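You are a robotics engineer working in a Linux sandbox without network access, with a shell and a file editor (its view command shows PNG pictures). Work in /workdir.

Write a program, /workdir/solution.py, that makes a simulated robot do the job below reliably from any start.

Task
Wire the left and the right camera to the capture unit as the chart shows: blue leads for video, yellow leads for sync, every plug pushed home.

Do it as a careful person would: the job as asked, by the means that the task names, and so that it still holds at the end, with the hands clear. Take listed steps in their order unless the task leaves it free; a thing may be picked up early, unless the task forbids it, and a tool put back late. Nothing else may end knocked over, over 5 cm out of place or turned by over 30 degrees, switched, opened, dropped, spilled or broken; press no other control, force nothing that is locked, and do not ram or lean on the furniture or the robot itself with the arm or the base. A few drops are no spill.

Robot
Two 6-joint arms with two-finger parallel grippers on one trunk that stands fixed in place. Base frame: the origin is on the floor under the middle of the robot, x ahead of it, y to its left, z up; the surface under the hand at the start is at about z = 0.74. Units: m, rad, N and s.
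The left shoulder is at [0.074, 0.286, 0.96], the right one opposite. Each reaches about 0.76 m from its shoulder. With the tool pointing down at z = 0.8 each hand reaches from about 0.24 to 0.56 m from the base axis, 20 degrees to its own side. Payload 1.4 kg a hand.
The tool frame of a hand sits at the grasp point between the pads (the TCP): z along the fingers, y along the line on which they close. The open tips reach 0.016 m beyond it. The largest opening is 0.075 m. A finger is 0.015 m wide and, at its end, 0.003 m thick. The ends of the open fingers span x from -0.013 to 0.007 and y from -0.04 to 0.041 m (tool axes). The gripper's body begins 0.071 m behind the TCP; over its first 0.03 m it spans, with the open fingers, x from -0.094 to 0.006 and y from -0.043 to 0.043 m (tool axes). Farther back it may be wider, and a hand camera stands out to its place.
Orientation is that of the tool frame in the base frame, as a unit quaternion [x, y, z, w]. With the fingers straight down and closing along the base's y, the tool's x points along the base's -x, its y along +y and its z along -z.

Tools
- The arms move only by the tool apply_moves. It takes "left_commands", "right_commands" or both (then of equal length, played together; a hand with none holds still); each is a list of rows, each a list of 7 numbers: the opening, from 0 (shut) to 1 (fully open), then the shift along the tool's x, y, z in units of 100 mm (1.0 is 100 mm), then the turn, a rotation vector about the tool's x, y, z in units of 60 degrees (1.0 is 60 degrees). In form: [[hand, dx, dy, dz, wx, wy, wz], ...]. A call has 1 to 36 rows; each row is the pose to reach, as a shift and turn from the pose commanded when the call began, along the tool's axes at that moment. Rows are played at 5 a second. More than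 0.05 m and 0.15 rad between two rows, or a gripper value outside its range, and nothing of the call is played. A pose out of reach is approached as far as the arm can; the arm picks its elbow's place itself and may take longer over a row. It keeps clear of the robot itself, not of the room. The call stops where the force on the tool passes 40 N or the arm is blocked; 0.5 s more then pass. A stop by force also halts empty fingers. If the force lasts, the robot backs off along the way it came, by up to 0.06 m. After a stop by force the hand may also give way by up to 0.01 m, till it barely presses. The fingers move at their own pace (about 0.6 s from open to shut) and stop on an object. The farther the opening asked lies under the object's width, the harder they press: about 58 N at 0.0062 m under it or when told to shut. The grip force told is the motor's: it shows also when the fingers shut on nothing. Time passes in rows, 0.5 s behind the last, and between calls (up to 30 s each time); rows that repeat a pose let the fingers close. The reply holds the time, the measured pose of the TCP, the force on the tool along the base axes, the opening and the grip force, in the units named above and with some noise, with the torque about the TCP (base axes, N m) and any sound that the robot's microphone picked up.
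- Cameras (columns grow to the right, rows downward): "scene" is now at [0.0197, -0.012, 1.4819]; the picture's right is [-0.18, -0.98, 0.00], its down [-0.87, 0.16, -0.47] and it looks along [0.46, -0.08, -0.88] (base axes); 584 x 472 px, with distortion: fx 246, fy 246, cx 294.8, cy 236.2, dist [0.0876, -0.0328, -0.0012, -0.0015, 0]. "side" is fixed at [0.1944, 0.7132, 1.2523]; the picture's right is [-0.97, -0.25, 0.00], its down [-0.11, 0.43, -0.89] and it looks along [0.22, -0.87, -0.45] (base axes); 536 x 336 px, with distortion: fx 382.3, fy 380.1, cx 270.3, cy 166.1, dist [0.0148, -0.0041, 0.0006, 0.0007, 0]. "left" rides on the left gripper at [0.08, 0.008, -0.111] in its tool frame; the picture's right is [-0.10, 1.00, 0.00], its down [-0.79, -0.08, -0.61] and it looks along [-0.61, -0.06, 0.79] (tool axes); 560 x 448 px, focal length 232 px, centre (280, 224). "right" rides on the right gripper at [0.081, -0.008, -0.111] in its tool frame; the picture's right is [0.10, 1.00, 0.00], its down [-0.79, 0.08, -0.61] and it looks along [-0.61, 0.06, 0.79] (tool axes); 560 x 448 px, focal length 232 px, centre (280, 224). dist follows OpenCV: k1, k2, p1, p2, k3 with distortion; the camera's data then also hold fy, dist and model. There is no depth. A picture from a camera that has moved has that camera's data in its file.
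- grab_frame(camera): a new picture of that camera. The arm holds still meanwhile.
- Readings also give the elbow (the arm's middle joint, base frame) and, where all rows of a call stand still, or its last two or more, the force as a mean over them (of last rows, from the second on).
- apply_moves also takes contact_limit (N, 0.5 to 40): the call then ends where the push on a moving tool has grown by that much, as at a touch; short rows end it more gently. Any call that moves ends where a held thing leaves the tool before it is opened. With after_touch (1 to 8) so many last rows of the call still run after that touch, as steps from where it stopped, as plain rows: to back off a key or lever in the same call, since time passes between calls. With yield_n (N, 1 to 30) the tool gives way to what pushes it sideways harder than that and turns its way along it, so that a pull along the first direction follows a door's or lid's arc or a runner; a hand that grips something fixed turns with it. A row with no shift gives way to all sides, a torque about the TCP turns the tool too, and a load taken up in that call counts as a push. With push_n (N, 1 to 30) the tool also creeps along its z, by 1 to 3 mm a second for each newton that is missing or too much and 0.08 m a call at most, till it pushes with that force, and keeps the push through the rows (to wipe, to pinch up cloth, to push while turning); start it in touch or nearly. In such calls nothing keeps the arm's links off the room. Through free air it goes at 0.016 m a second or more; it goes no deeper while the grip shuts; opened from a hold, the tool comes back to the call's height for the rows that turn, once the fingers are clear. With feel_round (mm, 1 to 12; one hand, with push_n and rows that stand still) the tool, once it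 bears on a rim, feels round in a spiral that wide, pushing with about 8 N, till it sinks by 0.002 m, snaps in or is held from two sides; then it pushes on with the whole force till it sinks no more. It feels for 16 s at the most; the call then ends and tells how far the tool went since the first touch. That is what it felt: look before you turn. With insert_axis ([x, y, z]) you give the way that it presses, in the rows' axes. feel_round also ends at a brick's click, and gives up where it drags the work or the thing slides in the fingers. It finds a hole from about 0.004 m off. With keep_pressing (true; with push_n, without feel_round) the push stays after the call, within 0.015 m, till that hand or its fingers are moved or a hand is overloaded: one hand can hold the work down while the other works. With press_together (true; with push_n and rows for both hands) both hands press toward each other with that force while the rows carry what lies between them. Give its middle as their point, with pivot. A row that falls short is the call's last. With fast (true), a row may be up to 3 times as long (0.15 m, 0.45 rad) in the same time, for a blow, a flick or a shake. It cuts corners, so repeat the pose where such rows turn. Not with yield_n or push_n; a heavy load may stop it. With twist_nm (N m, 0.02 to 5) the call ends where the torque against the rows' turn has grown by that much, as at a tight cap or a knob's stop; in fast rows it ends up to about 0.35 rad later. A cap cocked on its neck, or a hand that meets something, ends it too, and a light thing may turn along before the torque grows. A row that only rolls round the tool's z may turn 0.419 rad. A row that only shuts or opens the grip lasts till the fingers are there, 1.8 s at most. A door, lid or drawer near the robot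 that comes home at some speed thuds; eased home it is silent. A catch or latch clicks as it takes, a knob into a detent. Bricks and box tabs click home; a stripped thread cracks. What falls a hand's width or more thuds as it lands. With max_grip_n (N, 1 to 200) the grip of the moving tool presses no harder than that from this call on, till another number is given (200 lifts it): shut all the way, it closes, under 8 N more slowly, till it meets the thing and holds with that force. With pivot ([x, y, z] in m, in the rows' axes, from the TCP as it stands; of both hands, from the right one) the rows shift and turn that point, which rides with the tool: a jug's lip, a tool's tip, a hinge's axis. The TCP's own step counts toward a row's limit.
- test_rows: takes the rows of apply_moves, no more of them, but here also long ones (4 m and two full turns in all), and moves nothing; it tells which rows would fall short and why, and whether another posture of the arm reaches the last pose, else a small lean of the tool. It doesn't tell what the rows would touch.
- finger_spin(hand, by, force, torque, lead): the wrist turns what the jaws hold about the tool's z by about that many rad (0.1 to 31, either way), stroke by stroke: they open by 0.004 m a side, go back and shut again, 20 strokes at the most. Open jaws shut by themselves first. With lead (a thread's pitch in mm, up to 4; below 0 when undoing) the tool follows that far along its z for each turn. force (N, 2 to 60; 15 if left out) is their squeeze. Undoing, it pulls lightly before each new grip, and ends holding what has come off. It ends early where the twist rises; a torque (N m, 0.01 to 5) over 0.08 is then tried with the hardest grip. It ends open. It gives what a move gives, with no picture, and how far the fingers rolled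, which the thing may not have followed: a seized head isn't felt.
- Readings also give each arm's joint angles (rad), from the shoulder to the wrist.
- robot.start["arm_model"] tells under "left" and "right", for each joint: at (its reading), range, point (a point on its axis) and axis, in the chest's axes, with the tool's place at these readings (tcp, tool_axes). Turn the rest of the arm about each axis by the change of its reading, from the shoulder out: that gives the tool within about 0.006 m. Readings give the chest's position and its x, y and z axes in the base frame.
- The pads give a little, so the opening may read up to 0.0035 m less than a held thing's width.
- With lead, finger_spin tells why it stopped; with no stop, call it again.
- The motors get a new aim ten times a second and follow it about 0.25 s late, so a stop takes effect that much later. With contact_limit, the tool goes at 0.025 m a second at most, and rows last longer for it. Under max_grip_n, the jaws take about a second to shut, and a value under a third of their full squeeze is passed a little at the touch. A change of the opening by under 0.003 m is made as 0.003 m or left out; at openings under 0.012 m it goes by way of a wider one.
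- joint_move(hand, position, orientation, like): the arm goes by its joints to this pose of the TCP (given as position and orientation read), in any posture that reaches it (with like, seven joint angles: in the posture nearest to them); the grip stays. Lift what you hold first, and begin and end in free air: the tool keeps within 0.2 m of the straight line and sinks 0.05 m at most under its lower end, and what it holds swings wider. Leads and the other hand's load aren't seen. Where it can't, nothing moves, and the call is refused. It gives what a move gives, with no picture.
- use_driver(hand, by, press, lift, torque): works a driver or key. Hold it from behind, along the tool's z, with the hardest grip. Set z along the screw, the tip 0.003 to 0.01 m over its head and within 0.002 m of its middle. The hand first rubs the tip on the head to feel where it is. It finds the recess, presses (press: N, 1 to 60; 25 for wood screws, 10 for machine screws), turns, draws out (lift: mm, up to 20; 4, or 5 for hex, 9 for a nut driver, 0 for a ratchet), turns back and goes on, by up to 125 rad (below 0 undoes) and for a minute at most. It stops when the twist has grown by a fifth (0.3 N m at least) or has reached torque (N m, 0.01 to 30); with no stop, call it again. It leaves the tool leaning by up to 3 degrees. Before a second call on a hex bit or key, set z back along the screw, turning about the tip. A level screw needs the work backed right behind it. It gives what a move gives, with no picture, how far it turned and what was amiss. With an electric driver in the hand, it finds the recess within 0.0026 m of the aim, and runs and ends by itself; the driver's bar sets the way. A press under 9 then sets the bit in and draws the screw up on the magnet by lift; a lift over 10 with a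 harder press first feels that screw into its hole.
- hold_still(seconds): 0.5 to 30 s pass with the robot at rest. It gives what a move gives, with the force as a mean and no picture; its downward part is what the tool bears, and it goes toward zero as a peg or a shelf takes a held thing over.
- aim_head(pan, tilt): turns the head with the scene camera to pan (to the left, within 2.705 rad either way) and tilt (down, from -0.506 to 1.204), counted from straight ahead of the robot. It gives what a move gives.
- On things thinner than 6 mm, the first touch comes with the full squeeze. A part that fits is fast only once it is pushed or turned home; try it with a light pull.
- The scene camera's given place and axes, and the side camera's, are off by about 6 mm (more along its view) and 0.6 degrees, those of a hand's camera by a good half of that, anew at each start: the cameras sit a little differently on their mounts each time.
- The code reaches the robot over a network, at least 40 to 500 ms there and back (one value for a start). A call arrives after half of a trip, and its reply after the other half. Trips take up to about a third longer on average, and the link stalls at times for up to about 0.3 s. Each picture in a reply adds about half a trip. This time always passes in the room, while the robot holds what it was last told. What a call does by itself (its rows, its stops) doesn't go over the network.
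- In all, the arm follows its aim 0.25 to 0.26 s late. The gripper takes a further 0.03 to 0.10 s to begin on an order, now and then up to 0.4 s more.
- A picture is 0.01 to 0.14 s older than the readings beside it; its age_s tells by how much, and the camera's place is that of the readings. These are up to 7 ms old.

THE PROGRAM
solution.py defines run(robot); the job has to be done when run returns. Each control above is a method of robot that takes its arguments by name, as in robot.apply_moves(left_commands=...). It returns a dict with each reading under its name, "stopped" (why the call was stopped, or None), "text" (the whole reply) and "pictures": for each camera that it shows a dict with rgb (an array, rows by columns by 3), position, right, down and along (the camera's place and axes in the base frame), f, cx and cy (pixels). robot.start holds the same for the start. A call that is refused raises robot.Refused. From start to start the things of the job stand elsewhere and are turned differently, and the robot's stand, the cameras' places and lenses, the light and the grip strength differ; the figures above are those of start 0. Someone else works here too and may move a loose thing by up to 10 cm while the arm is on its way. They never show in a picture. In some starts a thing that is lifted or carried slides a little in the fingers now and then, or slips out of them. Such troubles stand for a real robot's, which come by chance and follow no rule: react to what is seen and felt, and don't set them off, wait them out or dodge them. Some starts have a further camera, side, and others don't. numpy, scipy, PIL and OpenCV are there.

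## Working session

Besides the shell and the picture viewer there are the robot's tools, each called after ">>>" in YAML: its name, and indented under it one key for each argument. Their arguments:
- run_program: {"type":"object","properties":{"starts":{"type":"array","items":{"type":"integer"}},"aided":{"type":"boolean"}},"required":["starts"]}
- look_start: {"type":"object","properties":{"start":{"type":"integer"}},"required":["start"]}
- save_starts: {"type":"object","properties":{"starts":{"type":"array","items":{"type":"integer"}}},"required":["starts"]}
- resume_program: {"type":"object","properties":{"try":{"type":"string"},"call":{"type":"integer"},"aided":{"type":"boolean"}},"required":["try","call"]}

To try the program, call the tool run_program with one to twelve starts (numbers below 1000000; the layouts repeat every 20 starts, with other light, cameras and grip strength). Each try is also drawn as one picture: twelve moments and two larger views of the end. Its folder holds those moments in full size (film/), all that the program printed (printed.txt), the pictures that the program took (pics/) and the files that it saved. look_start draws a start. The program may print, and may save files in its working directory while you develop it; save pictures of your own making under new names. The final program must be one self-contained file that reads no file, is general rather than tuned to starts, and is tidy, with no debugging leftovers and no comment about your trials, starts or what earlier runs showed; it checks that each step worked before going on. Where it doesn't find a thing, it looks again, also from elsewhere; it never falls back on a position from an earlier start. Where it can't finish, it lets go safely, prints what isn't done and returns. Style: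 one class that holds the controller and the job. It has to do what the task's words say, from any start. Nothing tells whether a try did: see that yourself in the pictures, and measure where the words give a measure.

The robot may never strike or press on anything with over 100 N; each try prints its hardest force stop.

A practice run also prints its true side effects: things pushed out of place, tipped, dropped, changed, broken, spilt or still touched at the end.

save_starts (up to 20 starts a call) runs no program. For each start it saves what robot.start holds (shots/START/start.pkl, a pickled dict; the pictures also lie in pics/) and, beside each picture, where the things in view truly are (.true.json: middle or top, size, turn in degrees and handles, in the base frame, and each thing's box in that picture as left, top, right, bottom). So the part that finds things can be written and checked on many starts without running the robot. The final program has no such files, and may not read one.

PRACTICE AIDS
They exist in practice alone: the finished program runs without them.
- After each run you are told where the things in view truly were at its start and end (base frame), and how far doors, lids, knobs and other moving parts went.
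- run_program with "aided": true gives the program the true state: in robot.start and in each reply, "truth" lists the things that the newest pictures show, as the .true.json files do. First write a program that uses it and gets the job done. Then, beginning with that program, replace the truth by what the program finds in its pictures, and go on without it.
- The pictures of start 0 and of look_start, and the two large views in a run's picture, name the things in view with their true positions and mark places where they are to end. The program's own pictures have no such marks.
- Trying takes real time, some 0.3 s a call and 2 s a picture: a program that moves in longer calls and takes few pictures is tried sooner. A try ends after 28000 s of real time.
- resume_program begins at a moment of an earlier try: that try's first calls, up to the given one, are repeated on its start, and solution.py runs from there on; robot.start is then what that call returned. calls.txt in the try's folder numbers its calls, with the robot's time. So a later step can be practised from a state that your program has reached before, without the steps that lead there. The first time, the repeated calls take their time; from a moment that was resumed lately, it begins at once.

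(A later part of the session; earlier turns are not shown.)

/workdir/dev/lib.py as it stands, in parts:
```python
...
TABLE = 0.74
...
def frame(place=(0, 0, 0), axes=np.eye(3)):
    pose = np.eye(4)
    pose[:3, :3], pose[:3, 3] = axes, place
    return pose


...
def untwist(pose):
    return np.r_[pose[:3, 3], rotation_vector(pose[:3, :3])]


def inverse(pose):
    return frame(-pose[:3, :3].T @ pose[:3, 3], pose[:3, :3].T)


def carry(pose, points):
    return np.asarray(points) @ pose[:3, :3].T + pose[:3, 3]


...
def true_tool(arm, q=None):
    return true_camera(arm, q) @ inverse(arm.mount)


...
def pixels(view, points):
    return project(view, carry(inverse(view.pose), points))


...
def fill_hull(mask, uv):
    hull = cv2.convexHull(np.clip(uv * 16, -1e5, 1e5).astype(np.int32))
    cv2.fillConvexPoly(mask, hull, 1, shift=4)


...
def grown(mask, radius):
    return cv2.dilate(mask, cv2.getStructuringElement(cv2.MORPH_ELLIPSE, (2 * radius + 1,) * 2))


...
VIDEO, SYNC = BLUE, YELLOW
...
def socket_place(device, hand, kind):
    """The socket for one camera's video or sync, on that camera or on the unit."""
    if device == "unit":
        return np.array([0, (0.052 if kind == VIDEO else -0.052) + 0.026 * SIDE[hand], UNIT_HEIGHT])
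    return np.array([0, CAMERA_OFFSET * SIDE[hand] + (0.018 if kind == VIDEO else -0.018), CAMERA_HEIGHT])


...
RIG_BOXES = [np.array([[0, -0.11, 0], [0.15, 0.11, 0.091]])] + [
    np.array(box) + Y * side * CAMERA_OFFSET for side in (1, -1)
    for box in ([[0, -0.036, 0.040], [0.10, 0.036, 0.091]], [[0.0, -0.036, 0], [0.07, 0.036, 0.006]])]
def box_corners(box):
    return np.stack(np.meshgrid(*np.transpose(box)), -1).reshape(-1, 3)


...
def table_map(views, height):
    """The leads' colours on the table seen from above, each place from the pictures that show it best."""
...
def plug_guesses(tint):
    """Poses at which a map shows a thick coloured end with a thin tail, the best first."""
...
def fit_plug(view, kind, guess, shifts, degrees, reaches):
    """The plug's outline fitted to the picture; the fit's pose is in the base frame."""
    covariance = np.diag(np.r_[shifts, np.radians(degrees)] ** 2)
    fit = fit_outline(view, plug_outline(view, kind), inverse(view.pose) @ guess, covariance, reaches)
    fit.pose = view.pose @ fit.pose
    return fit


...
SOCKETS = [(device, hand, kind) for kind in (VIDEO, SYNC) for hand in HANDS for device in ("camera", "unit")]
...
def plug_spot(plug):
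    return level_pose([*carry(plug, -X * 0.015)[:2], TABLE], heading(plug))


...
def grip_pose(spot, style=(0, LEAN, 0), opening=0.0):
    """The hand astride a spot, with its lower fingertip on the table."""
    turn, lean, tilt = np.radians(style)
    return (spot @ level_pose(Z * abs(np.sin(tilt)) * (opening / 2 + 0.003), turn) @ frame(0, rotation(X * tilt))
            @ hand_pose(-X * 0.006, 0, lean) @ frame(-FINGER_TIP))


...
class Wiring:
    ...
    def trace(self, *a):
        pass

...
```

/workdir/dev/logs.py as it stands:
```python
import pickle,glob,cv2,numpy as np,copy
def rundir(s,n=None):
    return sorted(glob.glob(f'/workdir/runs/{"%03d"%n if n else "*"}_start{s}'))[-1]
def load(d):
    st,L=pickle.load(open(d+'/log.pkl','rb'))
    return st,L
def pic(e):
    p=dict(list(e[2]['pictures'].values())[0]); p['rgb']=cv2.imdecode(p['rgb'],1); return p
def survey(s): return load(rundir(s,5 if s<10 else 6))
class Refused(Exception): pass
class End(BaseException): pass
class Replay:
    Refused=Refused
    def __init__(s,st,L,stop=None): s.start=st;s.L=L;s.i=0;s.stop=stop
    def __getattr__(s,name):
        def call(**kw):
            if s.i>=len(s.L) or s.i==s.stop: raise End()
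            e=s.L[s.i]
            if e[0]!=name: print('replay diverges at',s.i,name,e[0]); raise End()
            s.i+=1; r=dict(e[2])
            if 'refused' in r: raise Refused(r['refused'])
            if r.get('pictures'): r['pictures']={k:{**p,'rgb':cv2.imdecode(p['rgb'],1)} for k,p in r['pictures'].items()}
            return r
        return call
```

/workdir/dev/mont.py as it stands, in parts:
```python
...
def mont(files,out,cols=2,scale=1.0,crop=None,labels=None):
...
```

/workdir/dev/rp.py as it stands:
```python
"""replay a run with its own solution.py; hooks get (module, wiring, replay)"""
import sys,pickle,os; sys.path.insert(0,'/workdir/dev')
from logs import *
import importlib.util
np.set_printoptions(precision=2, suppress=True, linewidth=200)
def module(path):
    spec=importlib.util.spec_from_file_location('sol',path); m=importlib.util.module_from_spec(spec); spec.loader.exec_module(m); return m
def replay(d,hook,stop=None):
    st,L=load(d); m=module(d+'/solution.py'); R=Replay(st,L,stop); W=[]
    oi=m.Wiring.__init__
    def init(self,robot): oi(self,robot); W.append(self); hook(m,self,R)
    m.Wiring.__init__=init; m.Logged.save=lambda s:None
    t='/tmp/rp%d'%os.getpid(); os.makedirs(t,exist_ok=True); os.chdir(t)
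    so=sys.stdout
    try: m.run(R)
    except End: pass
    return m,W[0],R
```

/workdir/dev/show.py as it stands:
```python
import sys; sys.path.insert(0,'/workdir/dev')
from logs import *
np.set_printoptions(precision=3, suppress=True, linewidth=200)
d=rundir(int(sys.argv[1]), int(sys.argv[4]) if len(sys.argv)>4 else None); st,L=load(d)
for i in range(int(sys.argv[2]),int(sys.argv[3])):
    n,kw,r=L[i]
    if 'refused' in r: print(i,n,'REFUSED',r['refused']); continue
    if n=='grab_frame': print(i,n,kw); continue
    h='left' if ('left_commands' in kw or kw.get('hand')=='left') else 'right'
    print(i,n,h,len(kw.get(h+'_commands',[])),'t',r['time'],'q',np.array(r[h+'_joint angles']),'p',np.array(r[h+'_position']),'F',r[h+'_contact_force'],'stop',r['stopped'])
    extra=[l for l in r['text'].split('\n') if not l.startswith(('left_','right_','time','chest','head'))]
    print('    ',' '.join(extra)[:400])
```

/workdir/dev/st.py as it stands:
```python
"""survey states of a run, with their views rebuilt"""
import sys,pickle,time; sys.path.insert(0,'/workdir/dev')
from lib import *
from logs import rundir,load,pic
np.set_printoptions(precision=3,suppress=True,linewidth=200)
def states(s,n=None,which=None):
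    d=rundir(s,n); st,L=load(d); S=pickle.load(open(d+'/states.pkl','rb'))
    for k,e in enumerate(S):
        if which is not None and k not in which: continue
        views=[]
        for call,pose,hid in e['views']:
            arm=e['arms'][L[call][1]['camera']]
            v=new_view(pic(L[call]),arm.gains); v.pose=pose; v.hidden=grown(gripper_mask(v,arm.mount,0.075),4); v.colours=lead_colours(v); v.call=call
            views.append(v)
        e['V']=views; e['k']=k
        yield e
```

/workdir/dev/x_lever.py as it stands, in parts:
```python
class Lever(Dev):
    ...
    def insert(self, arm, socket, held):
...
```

```bash
cd /workdir && for s in 1 5 8; do echo == $s; grep -E "SURVEY|PLUG IN|SHIFT|SETBACK|UNPLUG" runs/014_start$s/trace.txt | cut -c1-170; done; cat > dev/stats.py <<'EOF'
import sys,glob,re
import numpy as np
np.set_printoptions(precision=1,suppress=True,linewidth=200)
down=[];rows=[]
for n in sys.argv[1:]:
  for f in sorted(glob.glob(f'/workdir/runs/{int(n):03d}_*/trace.txt')):
    cur=None;out=[]
    for l in open(f):
        p=l.split()
        if len(p)<2: continue
        if p[1]=='PLUG': cur=dict(k=l.split(')')[0][-1],st=0,f=None,d=0,pull=0); out.append(cur)
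        elif p[1] in('SHIFT','UNPLUG','SURVEY'): cur=None
        if p[1]=='down': down.append([float(x) for x in re.findall(r'\[(.*?)\]',l)[1].split()])
        if cur is None: continue
        if p[1]=='down': cur['d']+=1
        if p[1]=='stroke': cur['st']+=1
        if p[1]=='push' and p[-1]=='True': cur['f']=p[2]
        if p[1]=='push' and p[2]=='-8': cur['pull']+=1
    print(f.split('/')[-2],' '.join('%s:d%ds%d%s@%s'%('VS'[int(c['k'])],c['d'],c['st'],'P'*c['pull'],c['f']) for c in out))
down=np.array(down); print('down mean',down.mean(0),'sd',down.std(0),'max',np.abs(down).max(0),len(down))
EOF
python dev/stats.py 14
```

```text
== 1
26 SURVEY 0 0 c8 by2091 pp | 0 c19 by2091 pp | 1 c27 by181 pp | 1 c19 by181 pp []
26 PLUG IN 0.28 ('camera', 'left', 0) left (-10, 35, 0) 0.0336 [452. 368. 747.] 90.0
59 SURVEY 1 0 c8 by2007 pp | 0 c19 by2007 pS | 1 c27 by190 pp | 1 c21 by190 pp [-0.5]
59 SHIFT 0.17 ('unit', 'left', 0) right 0 (0, 35, 14) 0.0252 [ 469.7 -106.8  747. ] -66.0 [-26.4  10.1   0.    0.    0.    0. ]
81 SURVEY 2 0 c20 by1663 pS | 0 c8 by1663 pp | 1 c26 by192 pp | 1 c21 by192 pp [-0.4]
81 PLUG IN -0.7 ('unit', 'left', 0) right (0, 35, 0) 0.0312 [447.  -92.1 747. ] -60.0
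94 SETBACK the plug has slid in the fingers
107 SURVEY 3 0 c8 by1584 pp | 0 c19 by1584 Sp | 1 c27 by183 pp | 1 c20 by183 pp [-0.5]
107 PLUG IN -0.3 ('unit', 'left', 0) left (0, 35, 0) 0.0312 [445.  -94.1 747. ] -60.0
135 SURVEY 4 0 c9 by1768 pp | 0 c25 by1768 SS | 1 c36 by188 pp | 1 c20 by188 pp [-0.4 -0.3]
135 PLUG IN 0.77 ('camera', 'right', 1) right (10, 35, 0) 0.0308 [ 374.5 -271.9  747. ] -96.0
172 SURVEY 5 0 c9 by1798 pp | 0 c25 by1798 SS | 1 c35 by619 pp | 1 c20 by619 pS [-0.6 -0.3 -0.8]
172 PLUG IN -0.7 ('unit', 'right', 1) left (0, 35, 0) 0.0284 [406.3 213.3 747. ] 72.0
208 SURVEY 6 0 c9 by1970 pp | 0 c35 by1970 SS | 1 c27 by832 pp | 1 c31 by832 SS [-0.5 -0.2 -0.6 -0.1]
208 PLUG IN 1.43 ('camera', 'left', 1) left (0, 35, 0) 0.0284 [310. 344. 747.] 90.0
238 SURVEY 7 0 c8 by2031 pp | 0 c37 by2031 SS | 1 c31 by988 SS | 1 c29 by988 Sp [-0.6 -0.1 -0.5 -0.6 -0.1]
238 PLUG IN -0.6 ('unit', 'left', 1) left (0, 35, 0) 0.0284 [ 314. -176.  747.] -90.0
267 SURVEY 8 0 c9 by1815 pp | 0 c43 by1815 SS | 1 c30 by44 SS | 1 c30 by44 SS [-0.3 -0.2 -0.6  0.1 -0.4 -0.1]
267 SHIFT 2.82 ('camera', 'right', 0) right 0 (180, 35, 0) 0.0312 [ 265.5 -161.9  747. ] -84.0 [ 28.8 -57.    0.    0.    0.  261.8]
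291 SURVEY 9 0 c9 by1805 pp | 0 c36 by1805 SS | 1 c30 by71 SS | 1 c30 by71 SS [-0.5 -0.4 -0.5 -0.1 -0.6 -0.3]
291 PLUG IN 1.93 ('camera', 'right', 0) right (0, 35, 0) 0.0312 [ 290.3 -223.3  747. ] -72.0
319 SURVEY 10 0 c16 by2076 pS | 0 c40 by2076 SS | 1 c32 by77 SS | 1 c30 by77 SS [-0.  -0.2 -0.5 -0.7 -0.2 -0.6 -0.4]
319 PLUG IN -0.59 ('unit', 'right', 0) right (0, 35, 0) 0.0312 [250.5 203.9 747. ] 96.0
349 SURVEY 11 0 c42 by4 SS | 0 c68 by4 SS | 1 c37 by83 SS | 1 c32 by83 SS [-0.6 -0.2 -0.6 -0.1 -0.6 -0.1 -0.5 -0. ]
== 5
26 SURVEY 0 0 c12 by919 pp | 0 c16 by919 pp | 1 c29 by22 pp | 1 c25 by22 pp []
26 PLUG IN 0.28 ('camera', 'left', 1) left (-20, 35, 0) 0.0332 [495.1 463.7 747. ] 102.0
59 SURVEY 1 0 c12 by910 pp | 0 c17 by910 pp | 1 c19 by29 pp | 1 c23 by29 Sp [-0.5]
59 PLUG IN -0.59 ('unit', 'left', 1) left (10, 35, 0) 0.0308 [422.3 -58.8 747. ] -114.0
89 SURVEY 2 0 c12 by898 pp | 0 c17 by898 pp | 1 c22 by5 pp | 1 c32 by5 SS [-0.4  0.1]
89 PLUG IN 0.94 ('camera', 'right', 0) right (0, 35, 0) 0.0312 [ 395.5 -233.9  747. ] -84.0
122 SURVEY 3 0 c12 by1585 pp | 0 c22 by1585 pS | 1 c18 by4 pp | 1 c35 by4 SS [-0.6 -0.6  0.3]
122 PLUG IN -0.7 ('unit', 'right', 0) left (0, 35, 0) 0.0312 [431.  262.1 747. ] 60.0
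150 SURVEY 4 0 c12 by1762 pp | 0 c24 by1762 SS | 1 c31 by1 Sp | 1 c37 by1 Sp [-0.7  0.2 -0.4  0. ]
150 PLUG IN 1.83 ('camera', 'left', 0) left (0, 35, 0) 0.0312 [293.5 405.9 747. ] 84.0
183 SURVEY 5 0 c19 by2196 pS | 0 c23 by2196 SS | 1 c22 by27 pp | 1 c27 by27 SS [-0.2 -0.5  0.1 -0.5  0.1]
183 PLUG IN -0.69 ('unit', 'left', 0) left (0, 35, 0) 0.0312 [268.5 -31.9 747. ] -96.0
214 SURVEY 6 0 c23 by122 SS | 0 c26 by122 SS | 1 c23 by20 pp | 1 c29 by20 SS [-0.4  0.2 -0.3  0.3 -0.5  0.2]
214 PLUG IN 1.13 ('camera', 'right', 1) right (0, 35, 0) 0.0284 [ 489.  -100.1  747. ] -60.0
245 SURVEY 7 0 c24 by109 SS | 0 c28 by109 SS | 1 c29 by100 pS | 1 c46 by100 SH [-0.4  0.2 -0.4  0.1 -0.6  0.1 -0.6]
245 PLUG IN -0.7 ('unit', 'right', 1) left (0, 35, 0) 0.0284 [360. 312. 747.] 90.0
294 SURVEY 8 0 c28 by14 SS | 0 c51 by14 SS | 1 c42 by136 SH | 1 c43 by136 SH [-0.6 -0.1 -0.3  0.2 -0.5  0.5 -0.9  0.3]
== 8
26 SURVEY 0 0 c9 by914 pp | 0 c8 by914 pp | 1 c18 by913 pp | 1 c21 by913 pp []
26 PLUG IN 0.39 ('camera', 'right', 1) right (0, 35, 0) 0.0284 [ 474. -214.  747.] -90.0
61 SURVEY 1 0 c15 by927 pp | 0 c8 by927 pp | 1 c18 by849 pp | 1 c20 by849 pS [-0.5]
61 PLUG IN -0.7 ('unit', 'right', 1) left (0, 35, 0) 0.0284 [460.3 217.3 747. ] 72.0
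72 SETBACK the sockets are not in sight
85 SURVEY 2 0 c13 by932 pp | 0 c8 by932 pp | 1 c18 by830 pp | 1 c20 by830 Sp [-0.4]
85 PLUG IN -0.26 ('unit', 'right', 1) left (10, 35, 0) 0.0308 [458.3 215.3 747. ] 72.0
114 SURVEY 3 0 c8 by942 pp | 0 c13 by942 pp | 1 c16 by368 pp | 1 c25 by368 SS [-0.4 -0.4]
114 PLUG IN 0.98 ('camera', 'right', 0) right (0, 35, 0) 0.0312 [ 387.5 -323.9  747. ] -84.0
142 SURVEY 4 0 c8 by1571 pp | 0 c18 by1571 pS | 1 c17 by1006 pp | 1 c28 by1006 SS [-0.2 -0.6 -0.5]
142 PLUG IN -0.7 ('unit', 'right', 0) left (0, 35, 0) 0.0312 [372.9 185.7 747. ] 78.0
170 SURVEY 5 0 c9 by2363 pp | 0 c23 by2363 SS | 1 c17 by1013 pp | 1 c28 by1013 SS [-0.3 -0.1 -0.6 -0.3]
170 PLUG IN 1.7 ('camera', 'left', 0) left (0, 35, 0) 0.0312 [295.5 431.9 747. ] 84.0
200 SURVEY 6 0 c24 by2507 SS | 0 c15 by2507 Sp | 1 c23 by1000 pp | 1 c28 by1000 SS [ 0.1 -0.4  0.1 -0.5 -0.5]
200 PLUG IN -0.67 ('unit', 'left', 0) left (0, 35, 0) 0.0312 [268. -64. 747.] -90.0
229 SURVEY 7 0 c23 by119 SS | 0 c22 by119 SS | 1 c20 by926 pp | 1 c28 by926 SS [-0.1 -0.3 -0.3 -0.1 -0.5 -0.4]
229 PLUG IN 2.4 ('unit', 'left', 1) right (10, 35, 0) 0.0308 [ 304. -252.  747.] -90.0
311 SURVEY 8 0 c24 by117 SS | 0 c22 by117 SS | 1 c27 by89 SS | 1 c37 by89 SH [-0.1 -0.1 -0.4  0.   0.  -0.6 -0.3]
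311 SHIFT 0.54 ('camera', 'left', 1) left 7 (0, 10, 0) 0.022 [365.  304.7 743. ] 34.0 [10.7 55.5  0.   0.   0.   0. ]
331 SURVEY 9 0 c24 by119 SS | 0 c21 by119 SS | 1 c18 by113 pS | 1 c28 by113 SS [ 0.  -0.2 -0.3 -0.2  0.  -0.5 -0.4]
331 PLUG IN -0.7 ('camera', 'left', 1) left (0, 35, 0) 0.0284 [365.4 376.4 747. ] 48.0
360 SURVEY 10 0 c24 by110 SS | 0 c23 by110 SS | 1 c28 by123 SS | 1 c25 by123 SS [-0.  -0.2 -0.4 -0.2 -0.6  0.  -0.6 -0.5]
014_start0 S:d2s1@20 S:d1s1@20 V:d1s1@20 V:d1s1@20 V:d0s0@None S:d1s2@20 S:d1s3@20 V:d1s1@20 V:d0s0@None
014_start1 V:d1s2@20 V:d1s0@None V:d1s1@20 S:d2s2@20 S:d2s2@20 S:d1s1@20 S:d1s1@20 V:d1s1@20 V:d1s1@20
014_start5 S:d1s2@20 S:d1s1@20 V:d1s2@20 V:d1s1@20 V:d2s1@20 V:d1s1@24 S:d2s1@20 S:d1s4@20
014_start8 S:d1s2@20 S:d1s0@None S:d1s1@20 V:d1s1@20 V:d1s1@20 V:d1s1@20 V:d1s1@20 S:d2s4PP@35 S:d1s1@20
down mean [1.5 0.  1.3] sd [2.8 2.4 2.3] max [ 8.4  9.7 12.3] 47
```

```bash
cd /workdir && cat > dev/pics.py <<'EOF'
import sys; sys.path.insert(0,'/workdir/dev')
from logs import *; from mont import mont
ims=[];labs=[]
for a in sys.argv[1:]:
    n,s,cs=a.split(':'); st,L=load(rundir(int(s),int(n)))
    for c in cs.split(','):
        i=int(c)-1
        while L[i][0]!='grab_frame': i-=1
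        ims.append(pic(L[i])['rgb'][...,::-1]); labs.append(f'{n} s{s} c{i+1}')
        T=[(t['name'][:10],np.round(t.get('middle'),3).tolist(),t.get('turn',t.get('turned'))) for t in L[i][2].get('truth',[]) if 'plug' in t['name']]
mont(ims,'/workdir/view/a.png',3,1.0,labels=labs)
EOF
python dev/pics.py 14:8:72 14:1:91,93 14:0:161,164,168,419,434,487; python - <<'EOF'
import sys; sys.path.insert(0,'/workdir/dev')
from logs import *
st,L=load(rundir(1,14)); print(L[92][2]['truth'][:3])
EOF
```

```text
[{'name': 'video lead', 'centre': [0.241, 0.099, 0.743], 'corners': [[0.248, -0.125, 0.747], [0.248, -0.125, 0.747], [0.234, 0.324, 0.747], [0.234, 0.324, 0.747]], 'top_z': 0.747}, {'name': 'video plug', 'centre': [0.233, 0.348, 0.747], 'size': [0.016, 0.014, 0.051], 'yaw': 2.0, 'tilt': 90, 'foot_top_z': [0.74, 0.754]}, {'name': 'video plug', 'centre': [0.249, -0.149, 0.747], 'size': [0.016, 0.014, 0.051], 'yaw': -178.0, 'tilt': 90, 'foot_top_z': [0.74, 0.754]}]Traceback (most recent call last):
  File "/workdir/dev/pics.py", line 10, in <module>
    T=[(t['name'][:10],np.round(t.get('middle'),3).tolist(),t.get('turn',t.get('turned'))) for t in L[i][2].get('truth',[]) if 'plug' in t['name']]
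                       ~~~~~~~~^^^^^^^^^^^^^^^^^^^
    return _wrapfunc(a, 'round', decimals=decimals, out=out)
    return _wrapit(obj, method, *args, **kwds)
    result = getattr(arr, method)(*args, **kwds)
TypeError: unsupported operand type(s) for *: 'NoneType' and 'float'
```

View /workdir/view/a.png

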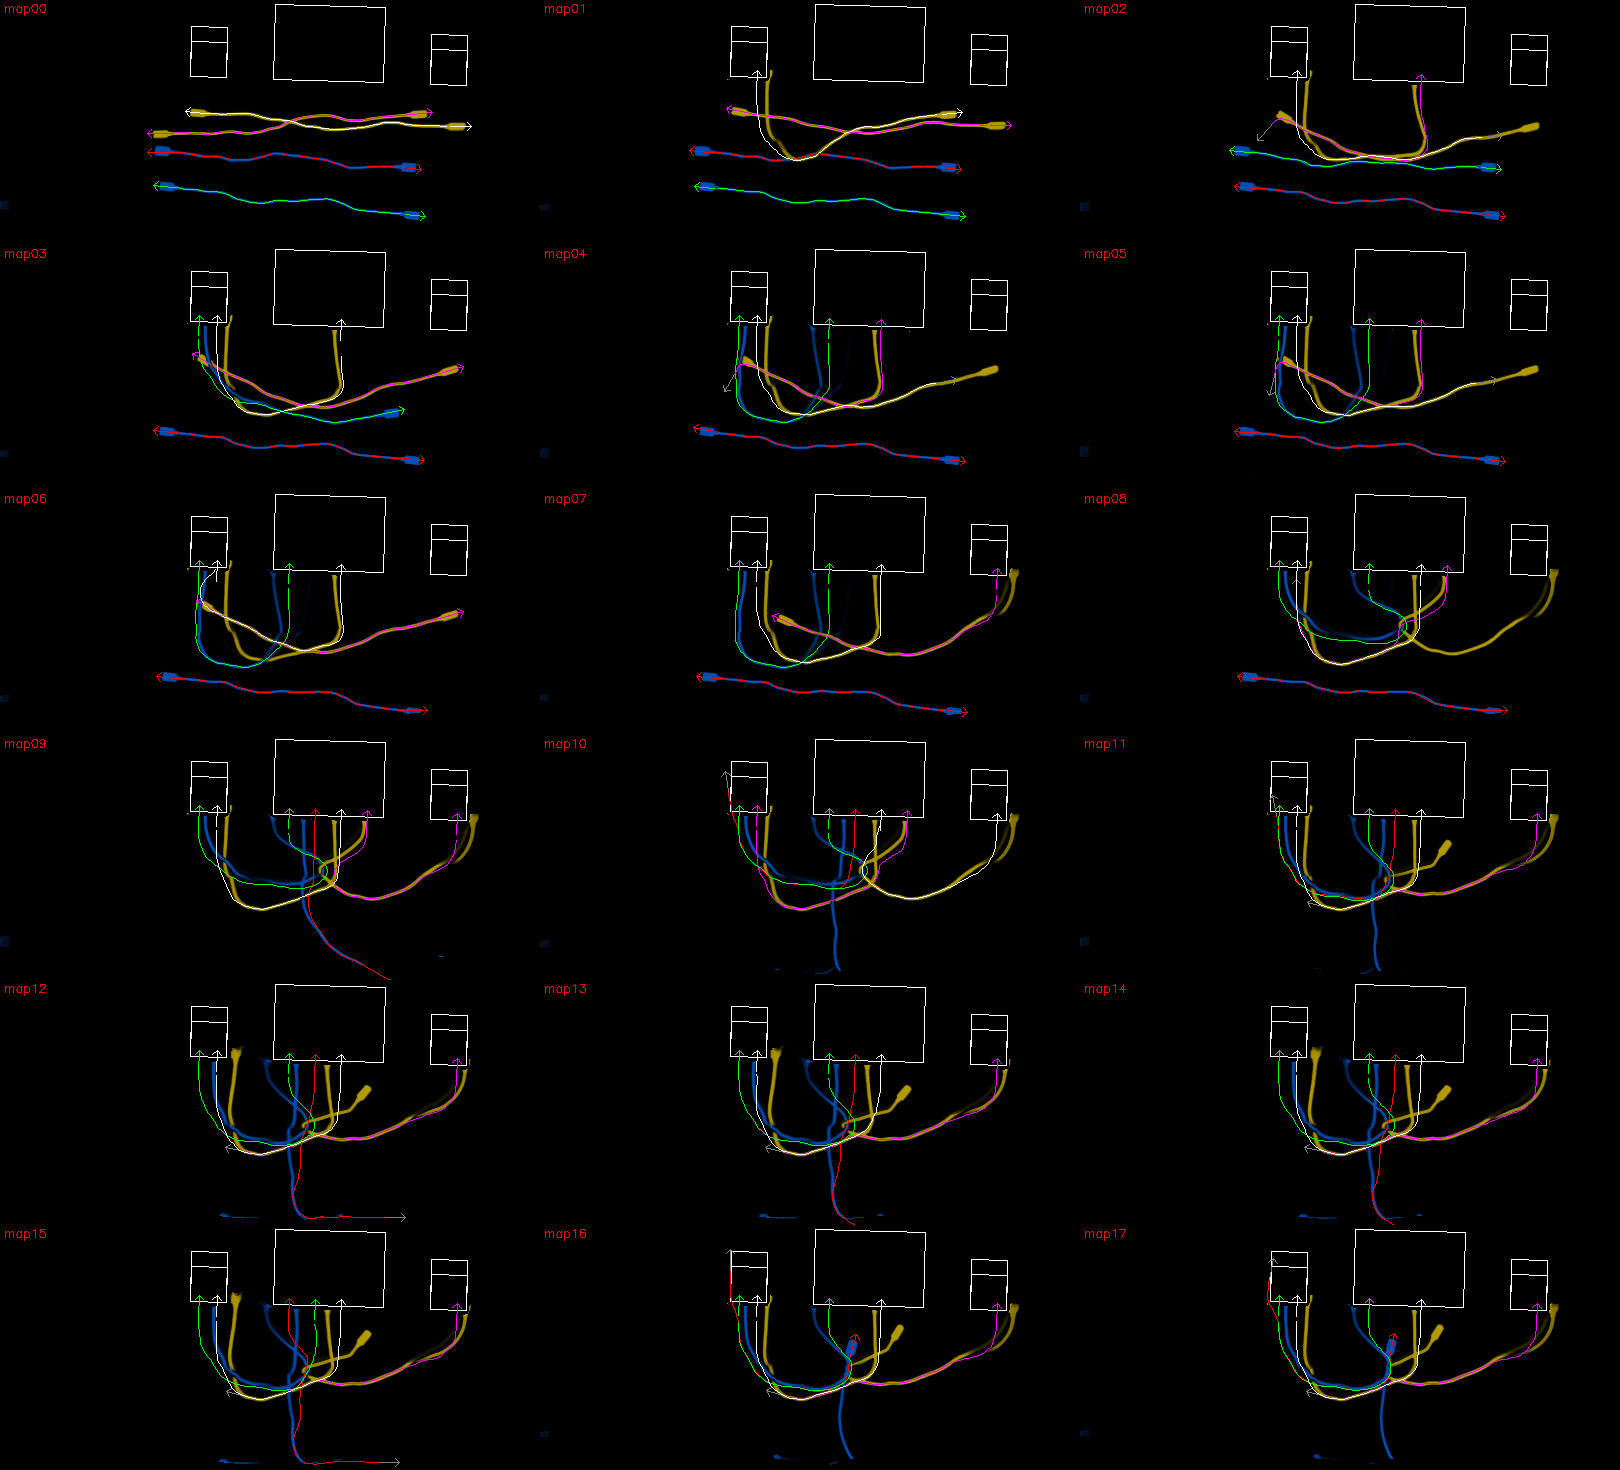

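```bash
cd /workdir && cat > dev/pics.py <<'EOF'
import sys; sys.path.insert(0,'/workdir/dev')
from logs import *; from mont import mont
ims=[];labs=[]
for a in sys.argv[1:]:
    n,s,cs=a.split(':'); st,L=load(rundir(int(s),int(n)))
    for c in cs.split(','):
        i=int(c)-1
        while L[i][0]!='grab_frame': i-=1
        ims.append(pic(L[i])['rgb'][...,::-1]); labs.append(f'{n} s{s} c{i+1}')
        r=L[i][2]; p=np.array(r[L[i][1]['camera']+'_position']) if L[i][1]['camera']+'_position' in r else np.array(pic(L[i])['position'])
        T=[t for t in r.get('truth',[]) if 'plug' in t['name']]
        if T:
            t=min(T,key=lambda t:np.linalg.norm(p-t['centre'])); print(labs[-1],p,t['name'],t['centre'],t['yaw'],t['tilt'],t.get('foot_top_z'))
mont(ims,'/workdir/view/a.png',3,1.0,labels=labs)
EOF
python dev/pics.py 14:8:72 14:1:91,93 14:0:161,164,168,419,434,487
```

```text
14 s8 c71 [ 0.3297 -0.0222  0.8545] video plug [0.276, -0.085, 0.747] 177.0 90 [0.74, 0.754]
14 s1 c91 [0.2785 0.0988 0.8551] video plug [0.417, 0.114, 0.802] -91.0 89 [0.795, 0.81]
14 s1 c93 [0.3246 0.1056 0.8653] video plug [0.459, 0.12, 0.81] -92.0 88 [0.802, 0.818]
14 s0 c161 [ 0.2369 -0.1488  0.8226] video plug [0.222, -0.288, 0.747] 175.0 90 [0.74, 0.754]
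14 s0 c164 [ 0.2439 -0.1494  0.8102] video plug [0.222, -0.288, 0.747] 175.0 90 [0.74, 0.754]
14 s0 c168 [ 0.2554 -0.1375  0.8016] video plug [0.222, -0.288, 0.747] 175.0 90 [0.74, 0.754]
14 s0 c419 [ 0.2587 -0.0402  0.8258] video plug [0.4, -0.082, 0.754] -68.0 74 [0.736, 0.771]
14 s0 c434 [ 0.2948 -0.0631  0.8729] video plug [0.399, -0.084, 0.755] -72.0 70 [0.736, 0.773]
14 s0 c487 [ 0.2626 -0.0994  0.801 ] video plug [0.401, -0.076, 0.751] -4.0 78 [0.737, 0.764]
```

View /workdir/view/a.png

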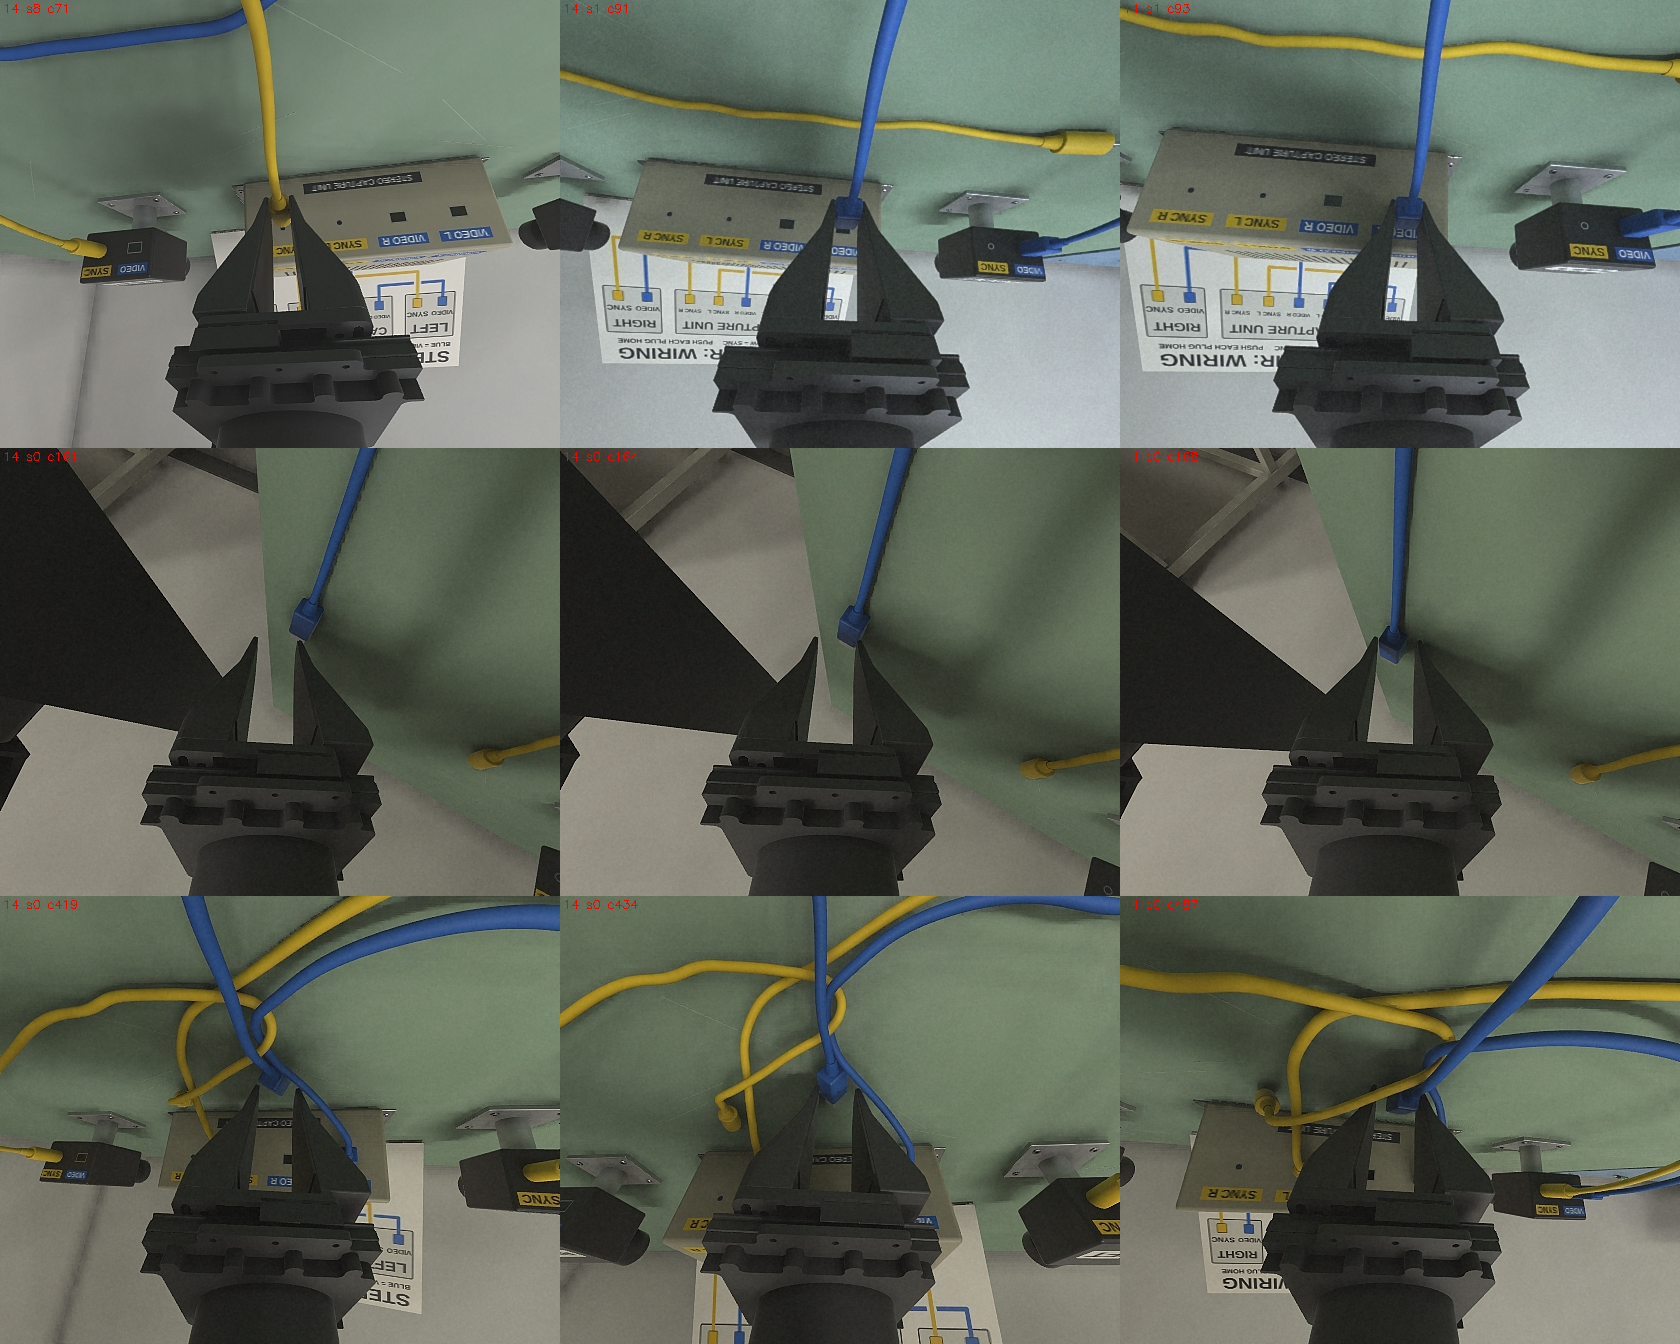

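```bash
cd /workdir && python dev/show.py 0 161 174 14 2>&1 | cut -c1-260 | grep -v "^ *$" | head -30; cat > dev/t16.py <<'EOF'
from rp import *
s=int(sys.argv[1]); d=rundir(s,int(sys.argv[2])); stop=int(sys.argv[3]) if len(sys.argv)>3 else None
def hook(m,w,R):
    cls=type(w); ol=cls.look; olp=cls.land_on_plug; osp=cls.sight_plug; cur={}
    def look(self,arm):
        v=ol(self,arm); cur['v']=v; return v
    def lp(self,grip):
        plug=olp(self,grip); v=cur['v']; tool=m.true_tool(grip.arm)
        f=m.fit_plug(v,grip.lead.kind,plug,[0.02,0.003,0.01],[2,2,4],[4,3,2,2])
        ref=m.grip_pose(m.plug_spot(np.eye(4)),grip.style,grip.opening); ref=m.inverse(ref)@m.frame(m.Z*(m.TABLE+m.PLUG_HEIGHT))
        print(R.i,'kind',grip.lead.kind,grip.style,'used',m.untwist(m.inverse(tool@ref)@plug)[:3]*1000,'free',m.untwist(m.inverse(tool@ref)@f.pose)[:3]*1000,f.hits,round(f.share,2)); cur['first']=True
        return plug
    def sp(self,socket,doubt=0.0002,touching=False):
        osp(self,socket,doubt,touching)
        if touching and cur['first']: print('        face',m.untwist(m.inverse(m.USUAL_HOLD)@self.grip.held)[:3]*1000); cur['first']=False
    cls.look=look; cls.land_on_plug=lp; cls.sight_plug=sp
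replay(d,hook,stop)
EOF
cd dev; (python t16.py 0 14 290 > /tmp/a.txt 2>&1 &  python t16.py 5 14 > /tmp/b.txt 2>&1; wait); cat /tmp/a.txt /tmp/b.txt
```

```text
161 apply_moves right 13 t 395.9 q [0.328 0.548 0.    2.262 0.976 2.    1.986] p [ 0.225 -0.279  0.769] F [-0.4, 2.0, 14.0] stop None
     right joints allow a turn about the tool's z of: [0.0, -3.84]
162 apply_moves right 1 t 396.9 q [0.328 0.546 0.    2.262 0.983 2.    1.984] p [ 0.224 -0.279  0.77 ] F [0.9, 1.5, 8.8] stop None
     right joints allow a turn about the tool's z of: [0.0, -3.665]
163 grab_frame {'camera': 'right'}
164 apply_moves right 6 t 399.2 q [0.326 0.431 0.    2.269 1.042 1.988 1.981] p [ 0.228 -0.275  0.794] F [1.8, 1.7, -1.9] stop None
     right joints allow a turn about the tool's z of: [0.0, -3.491]
165 apply_moves right 17 t 403.3 q [0.349 0.583 0.    2.238 0.946 1.953 2.033] p [ 0.231 -0.265  0.758] F [-2.2, -3.7, 4.6] stop None
     right joints allow a turn about the tool's z of: [0.0, -4.189]
166 apply_moves right 6 t 405.3 q [0.349 0.585 0.    2.239 0.946 1.953 2.035] p [ 0.231 -0.265  0.758] F [2.8, 0.0, 7.8] stop None
     right joints allow a turn about the tool's z of: [0.0, -3.665]
167 grab_frame {'camera': 'right'}
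168 apply_moves right 3 t 407.1 q [0.349 0.586 0.    2.243 0.96  1.943 2.032] p [ 0.226 -0.265  0.759] F [0.5, 0.4, 4.8] stop None
     right joints allow a turn about the tool's z of: [0.0, -4.014]
169 apply_moves right 3 t 408.7 q [0.349 0.59  0.    2.243 0.953 1.939 2.032] p [ 0.226 -0.264  0.758] F [1.8, 1.0, 8.6] stop None
     right joints allow a turn about the tool's z of: [0.0, -3.665]
170 apply_moves right 3 t 410.2 q [0.351 0.592 0.    2.243 0.969 1.932 2.033] p [ 0.222 -0.264  0.76 ] F [0.5, -0.2, 4.8] stop None
     right joints allow a turn about the tool's z of: [0.0, -4.014]
171 apply_moves right 3 t 411.7 q [0.349 0.593 0.    2.243 0.96  1.925 2.033] p [ 0.223 -0.263  0.758] F [1.0, 0.4, 6.1] stop None
     right joints allow a turn about the tool's z of: [0.0, -3.665]
172 apply_moves right 3 t 413.3 q [0.351 0.593 0.    2.246 0.949 1.923 2.033] p [ 0.224 -0.262  0.757] F [1.0, -0.3, 3.2] stop None
     right joints allow a turn about the tool's z of: [0.0, -4.014]
173 apply_moves right 3 t 414.8 q [0.353 0.593 0.    2.244 0.962 1.918 2.033] p [ 0.221 -0.262  0.758] F [1.1, 1.0, 7.8] stop None
     right joints allow a turn about the tool's z of: [0.0, -3.665]
35 kind 1 (-10, 35, 0) used [ 0.0735 -0.6553 -0.2809] free [ 0.4884 -0.7414 -0.4223] 48 0.92
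        face [ 3.5847 -0.1893 -0.8499]
63 kind 1 (0, 35, 0) used [-2.489   0.4542 -0.6978] free [ 1.757   0.62   -2.0981] 36 0.95
        face [-0.8088  0.0658 -1.0413]
91 kind 0 (-10, 35, 0) used [-2.275  -1.1078 -0.847 ] free [-1.2029 -1.318  -1.2234] 54 0.86
        face [-0.57   -0.1678 -1.19  ]
119 kind 0 (0, 35, 0) used [-1.0864 -0.9814 -0.1138] free [-0.4882 -0.8145 -0.3054] 54 0.89
        face [ 0.0014 -0.1134 -0.3603]
Setback: a pose is out of the left arm's reach
168 kind 0 (0, 35, -25) used [ 4.8599 -2.7286  0.2793] free [ 3.2962 -2.6174  0.7804] 33 0.89
Setback: the fingers did not close on the plug as they should
192 kind 1 (0, 35, 0) used [-1.8131  1.0986 -0.8436] free [-0.3823  1.1462 -1.3197] 48 1.0
        face [-1.8293  0.0837 -0.4665]
225 kind 1 (0, 35, 0) used [-3.351   0.2909 -0.1248] free [-3.3024  0.29   -0.1277] 49 1.0
        face [-0.6404  0.1627 -1.0285]
268 kind 0 (0, 35, 0) used [ 2.0085  3.262  -1.2804] free [ 4.8786  3.4684 -2.2624] 43 0.73
        face [ 0.4112 -0.0249 -0.2621]
seated 7 surveys 10
32 kind 1 (-20, 35, 0) used [-0.1008  0.3198 -1.0895] free [ 1.3787 -0.2122 -1.6355] 51 1.0
        face [ 3.8418 -0.2332  0.1235]
66 kind 1 (10, 35, 0) used [ 2.9992 -1.2863 -0.5841] free [ 4.8572 -1.1652 -1.1052] 48 1.0
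        face [ 4.7354 -0.0775 -1.2598]
95 kind 0 (0, 35, 0) used [-3.1843  3.8024 -1.6037] free [-1.6494  3.8733 -2.0941] 51 0.93
        face [-3.0502  0.6063 -1.3876]
128 kind 0 (0, 35, 0) used [-3.0836 -2.7996 -1.4165] free [-2.1789 -2.9058 -1.7781] 50 0.91
        face [-2.6168  0.2083 -1.3   ]
161 kind 0 (0, 35, 0) used [ 2.4939 -1.8034 -1.2657] free [ 9.0918 -2.3321 -3.3386] 52 0.87
        face [ 1.9462 -0.1611 -0.5133]
190 kind 0 (0, 35, 0) used [-0.3518  0.3715 -1.1565] free [ 0.4514  0.312  -1.4407] 58 0.97
        face [-0.5554  0.1048 -0.89  ]
223 kind 1 (0, 35, 0) used [ 0.7119 -1.3158 -0.3312] free [ 1.0981 -1.2957 -0.4511] 49 1.0
        face [4.5716 0.2887 0.0686]
252 kind 1 (0, 35, 0) used [-3.3226  1.3419 -0.6473] free [-2.1513  1.3133 -0.9872] 51 1.0
        face [-3.6136 -0.0008 -0.9598]
seated 8 surveys 9
```

```bash
cd /workdir && cat > dev/mkcases.py <<'EOF'
"""collect surveys with truth (in my world frame) for tracer tests"""
from st import *
import os
os.makedirs('/workdir/dev/cases',exist_ok=True)
for a in sys.argv[1:]:
    n,s=map(int,a.split(':')[:2]); which=eval(a.split(':')[2]) if a.count(':')>1 else None
    st,L=load(rundir(s,n))
    S=pickle.load(open(rundir(s,n)+'/states.pkl','rb'))
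    seat=[t['centre'] for e in L for t in (e[2].get('truth') or []) if 'plug' in t['name'] and t['centre'][2] in (0.8,0.795) and abs(abs(t['yaw'])-90)<2]
    face=np.percentile([p[0] for p in seat],80)+0.012
    offs=np.array([socket_place(*k)[1] for k in SOCKETS]); ys=np.array([p[1] for p in seat if abs(p[0]+0.012-face)<0.002]); g=S[0]['rig'][1,3]+np.arange(-0.017,0.017,0.001)+S[0]['rig'][0,3]*0
    g=S[0]['rig'][1,3]+np.arange(-0.03,0.03,0.001)
    y0=min(g,key=lambda y:np.minimum(np.abs(ys[:,None]-y-offs).min(1),0.005).sum())
    for e in states(s,n,which):
        W=e['rig']@inverse(frame([face,y0,TABLE])); leads={}
        for v in e['V']:
            cur=None
            for t in L[v.call][2]['truth']:
                if 'lead' in t['name']: leads[(t['name'],tuple(np.round(t['centre'],2)))]=(VIDEO if 'video' in t['name'] else SYNC, carry(W,np.array(t['corners'])[[0,2]]),carry(W,t['centre']))
        plugs={tuple(np.round(t['centre'],2)):(VIDEO if 'video' in t['name'] else SYNC,carry(W,t['centre'])) for v in e['V'] for t in L[v.call][2]['truth'] if 'plug' in t['name']}
        views=e['V']
        for view in views:
            for box in RIG_BOXES:
                mask = np.zeros_like(view.hidden); fill_hull(mask, pixels(view, carry(e['rig'], box_corners(box)))); view.hidden |= grown(mask, 2)
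            view.colours={k:(c*255).astype(np.uint8) for k,c in view.colours.items()}; view.rgb=None; view.channels=None
        pickle.dump(dict(views=views,rig=e['rig'],seated=e['seated'],leads=list(leads.values()),plugs=list(plugs.values()),arms=e['arms']),open(f'/workdir/dev/cases/{n}_{s}_{e["k"]:02d}.pkl','wb'))
    print(a,face,y0)
EOF
cd dev && python mkcases.py "14:0:list(range(13))+[15,16,22,23]" 14:1 14:5 14:8 "11:0:range(1,15,2)" && cat > t17.py <<'EOF'
from st import *
import glob
def case(f):
    c=pickle.load(open(f,'rb'))
    for v in c['views']: v.colours={k:x.astype(np.float32)/255 for k,x in v.colours.items()}
    return c
if __name__=='__main__':
    T=[];F=[];miss=[]
    for f in sorted(glob.glob('cases/*.pkl')):
        c=case(f); tints=table_map(c['views'],0.005)
        for k in (VIDEO,SYNC):
            P=[p for kk,p in c['plugs'] if kk==k and 0.73<p[2]<0.775]; got=set()
            for pose,sc in plug_guesses(tints[k]):
                m=carry(pose,-X*0.0125); d=[np.linalg.norm((m-p)[:2]) for p in P]
                if d and min(d)<0.012 and np.argmin(d) not in got: T.append(sc); got.add(np.argmin(d))
                else: F.append((round(sc,2),f[6:-4],k,(min(d)*1000).round() if d else None))
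            miss+=[(f[6:-4],k,p.round(3)) for i,p in enumerate(P) if i not in got]
    print('true',np.sort(T)[:30].round(2),np.percentile(T,[25,50,75])); print('false',len(F),[(float(a),b,c,d and float(d)) for a,b,c,d in sorted(F,key=lambda x:-x[0])[:30]]); print('miss',miss)
    c=case('cases/14_0_03.pkl'); print(c['leads'])
EOF
python t17.py
```

```text
14:0:list(range(13))+[15,16,22,23] 0.485 -0.11023249683457381
14:1 0.485 0.04043727299189273
14:5 0.535 0.0901615487013422
14:8 0.535 0.03960299870109793
11:0:range(1,15,2) 0.485 -0.10970614441129957
true [1.04 1.11 1.12 1.17 1.18 1.19 1.21 1.21 1.23 1.26 1.27 1.27 1.27 1.28 1.29 1.29 1.3  1.31 1.31 1.31 1.31 1.31 1.31 1.32 1.32 1.32 1.32 1.32 1.32 1.32] [1.349 1.372 1.383]
false 620 [(1.2300000190734863, '14_0_12', 1, 268.0), (1.2200000286102295, '14_0_15', 1, 268.0), (1.2100000381469727, '14_5_05', 0, 479.0), (1.2100000381469727, '14_5_07', 0, None), (1.2000000476837158, '14_5_06', 0, None), (1.1699999570846558, '14_5_08', 0, None), (1.1699999570846558, '14_5_08', 0, None), (1.159999966621399, '14_0_11', 1, 127.0), (1.149999976158142, '14_0_12', 1, 129.0), (1.149999976158142, '14_0_16', 1, 125.0), (1.1299999952316284, '14_0_15', 1, 129.0), (1.090000033378601, '14_0_15', 1, 88.0), (1.090000033378601, '14_0_23', 1, 30.0), (1.0800000429153442, '14_0_12', 1, 88.0), (1.0700000524520874, '11_0_01', 1, 18.0), (1.0700000524520874, '14_0_08', 1, None), (1.0700000524520874, '14_5_01', 1, 228.0), (1.0700000524520874, '14_5_06', 1, 207.0), (1.0700000524520874, '14_5_06', 1, 232.0), (1.059999942779541, '14_0_16', 0, 15.0), (1.059999942779541, '14_5_02', 1, 208.0), (1.0499999523162842, '14_0_10', 1, None), (1.0499999523162842, '14_5_03', 1, 239.0), (1.0499999523162842, '14_5_03', 1, 190.0), (1.0499999523162842, '14_5_08', 1, None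), (1.0499999523162842, '14_8_03', 1, 172.0), (1.0399999618530273, '11_0_13', 1, None), (1.0399999618530273, '14_0_03', 1, 216.0), (1.0399999618530273, '14_0_12', 1, 115.0), (1.0399999618530273, '14_0_22', 1, 120.0)]
miss [('14_0_09', 0, array([ 0.187, -0.335,  0.747])), ('14_8_08', 1, array([0.356, 0.297, 0.747]))]
[(0, array([[ 0.211, -0.262,  0.747],
       [ 0.263,  0.184,  0.747]]), array([ 0.238, -0.039,  0.743])), (1, array([[ 0.334, -0.137,  0.758],
       [ 0.448,  0.106,  0.8  ]]), array([ 0.352, -0.021,  0.765])), (0, array([[ 0.298, -0.222,  0.747],
       [ 0.394,  0.134,  0.789]]), array([ 0.329, -0.01 ,  0.76 ])), (1, array([[ 0.38 , -0.338,  0.747],
       [ 0.396,  0.111,  0.747]]), array([ 0.347, -0.111,  0.746]))]
```

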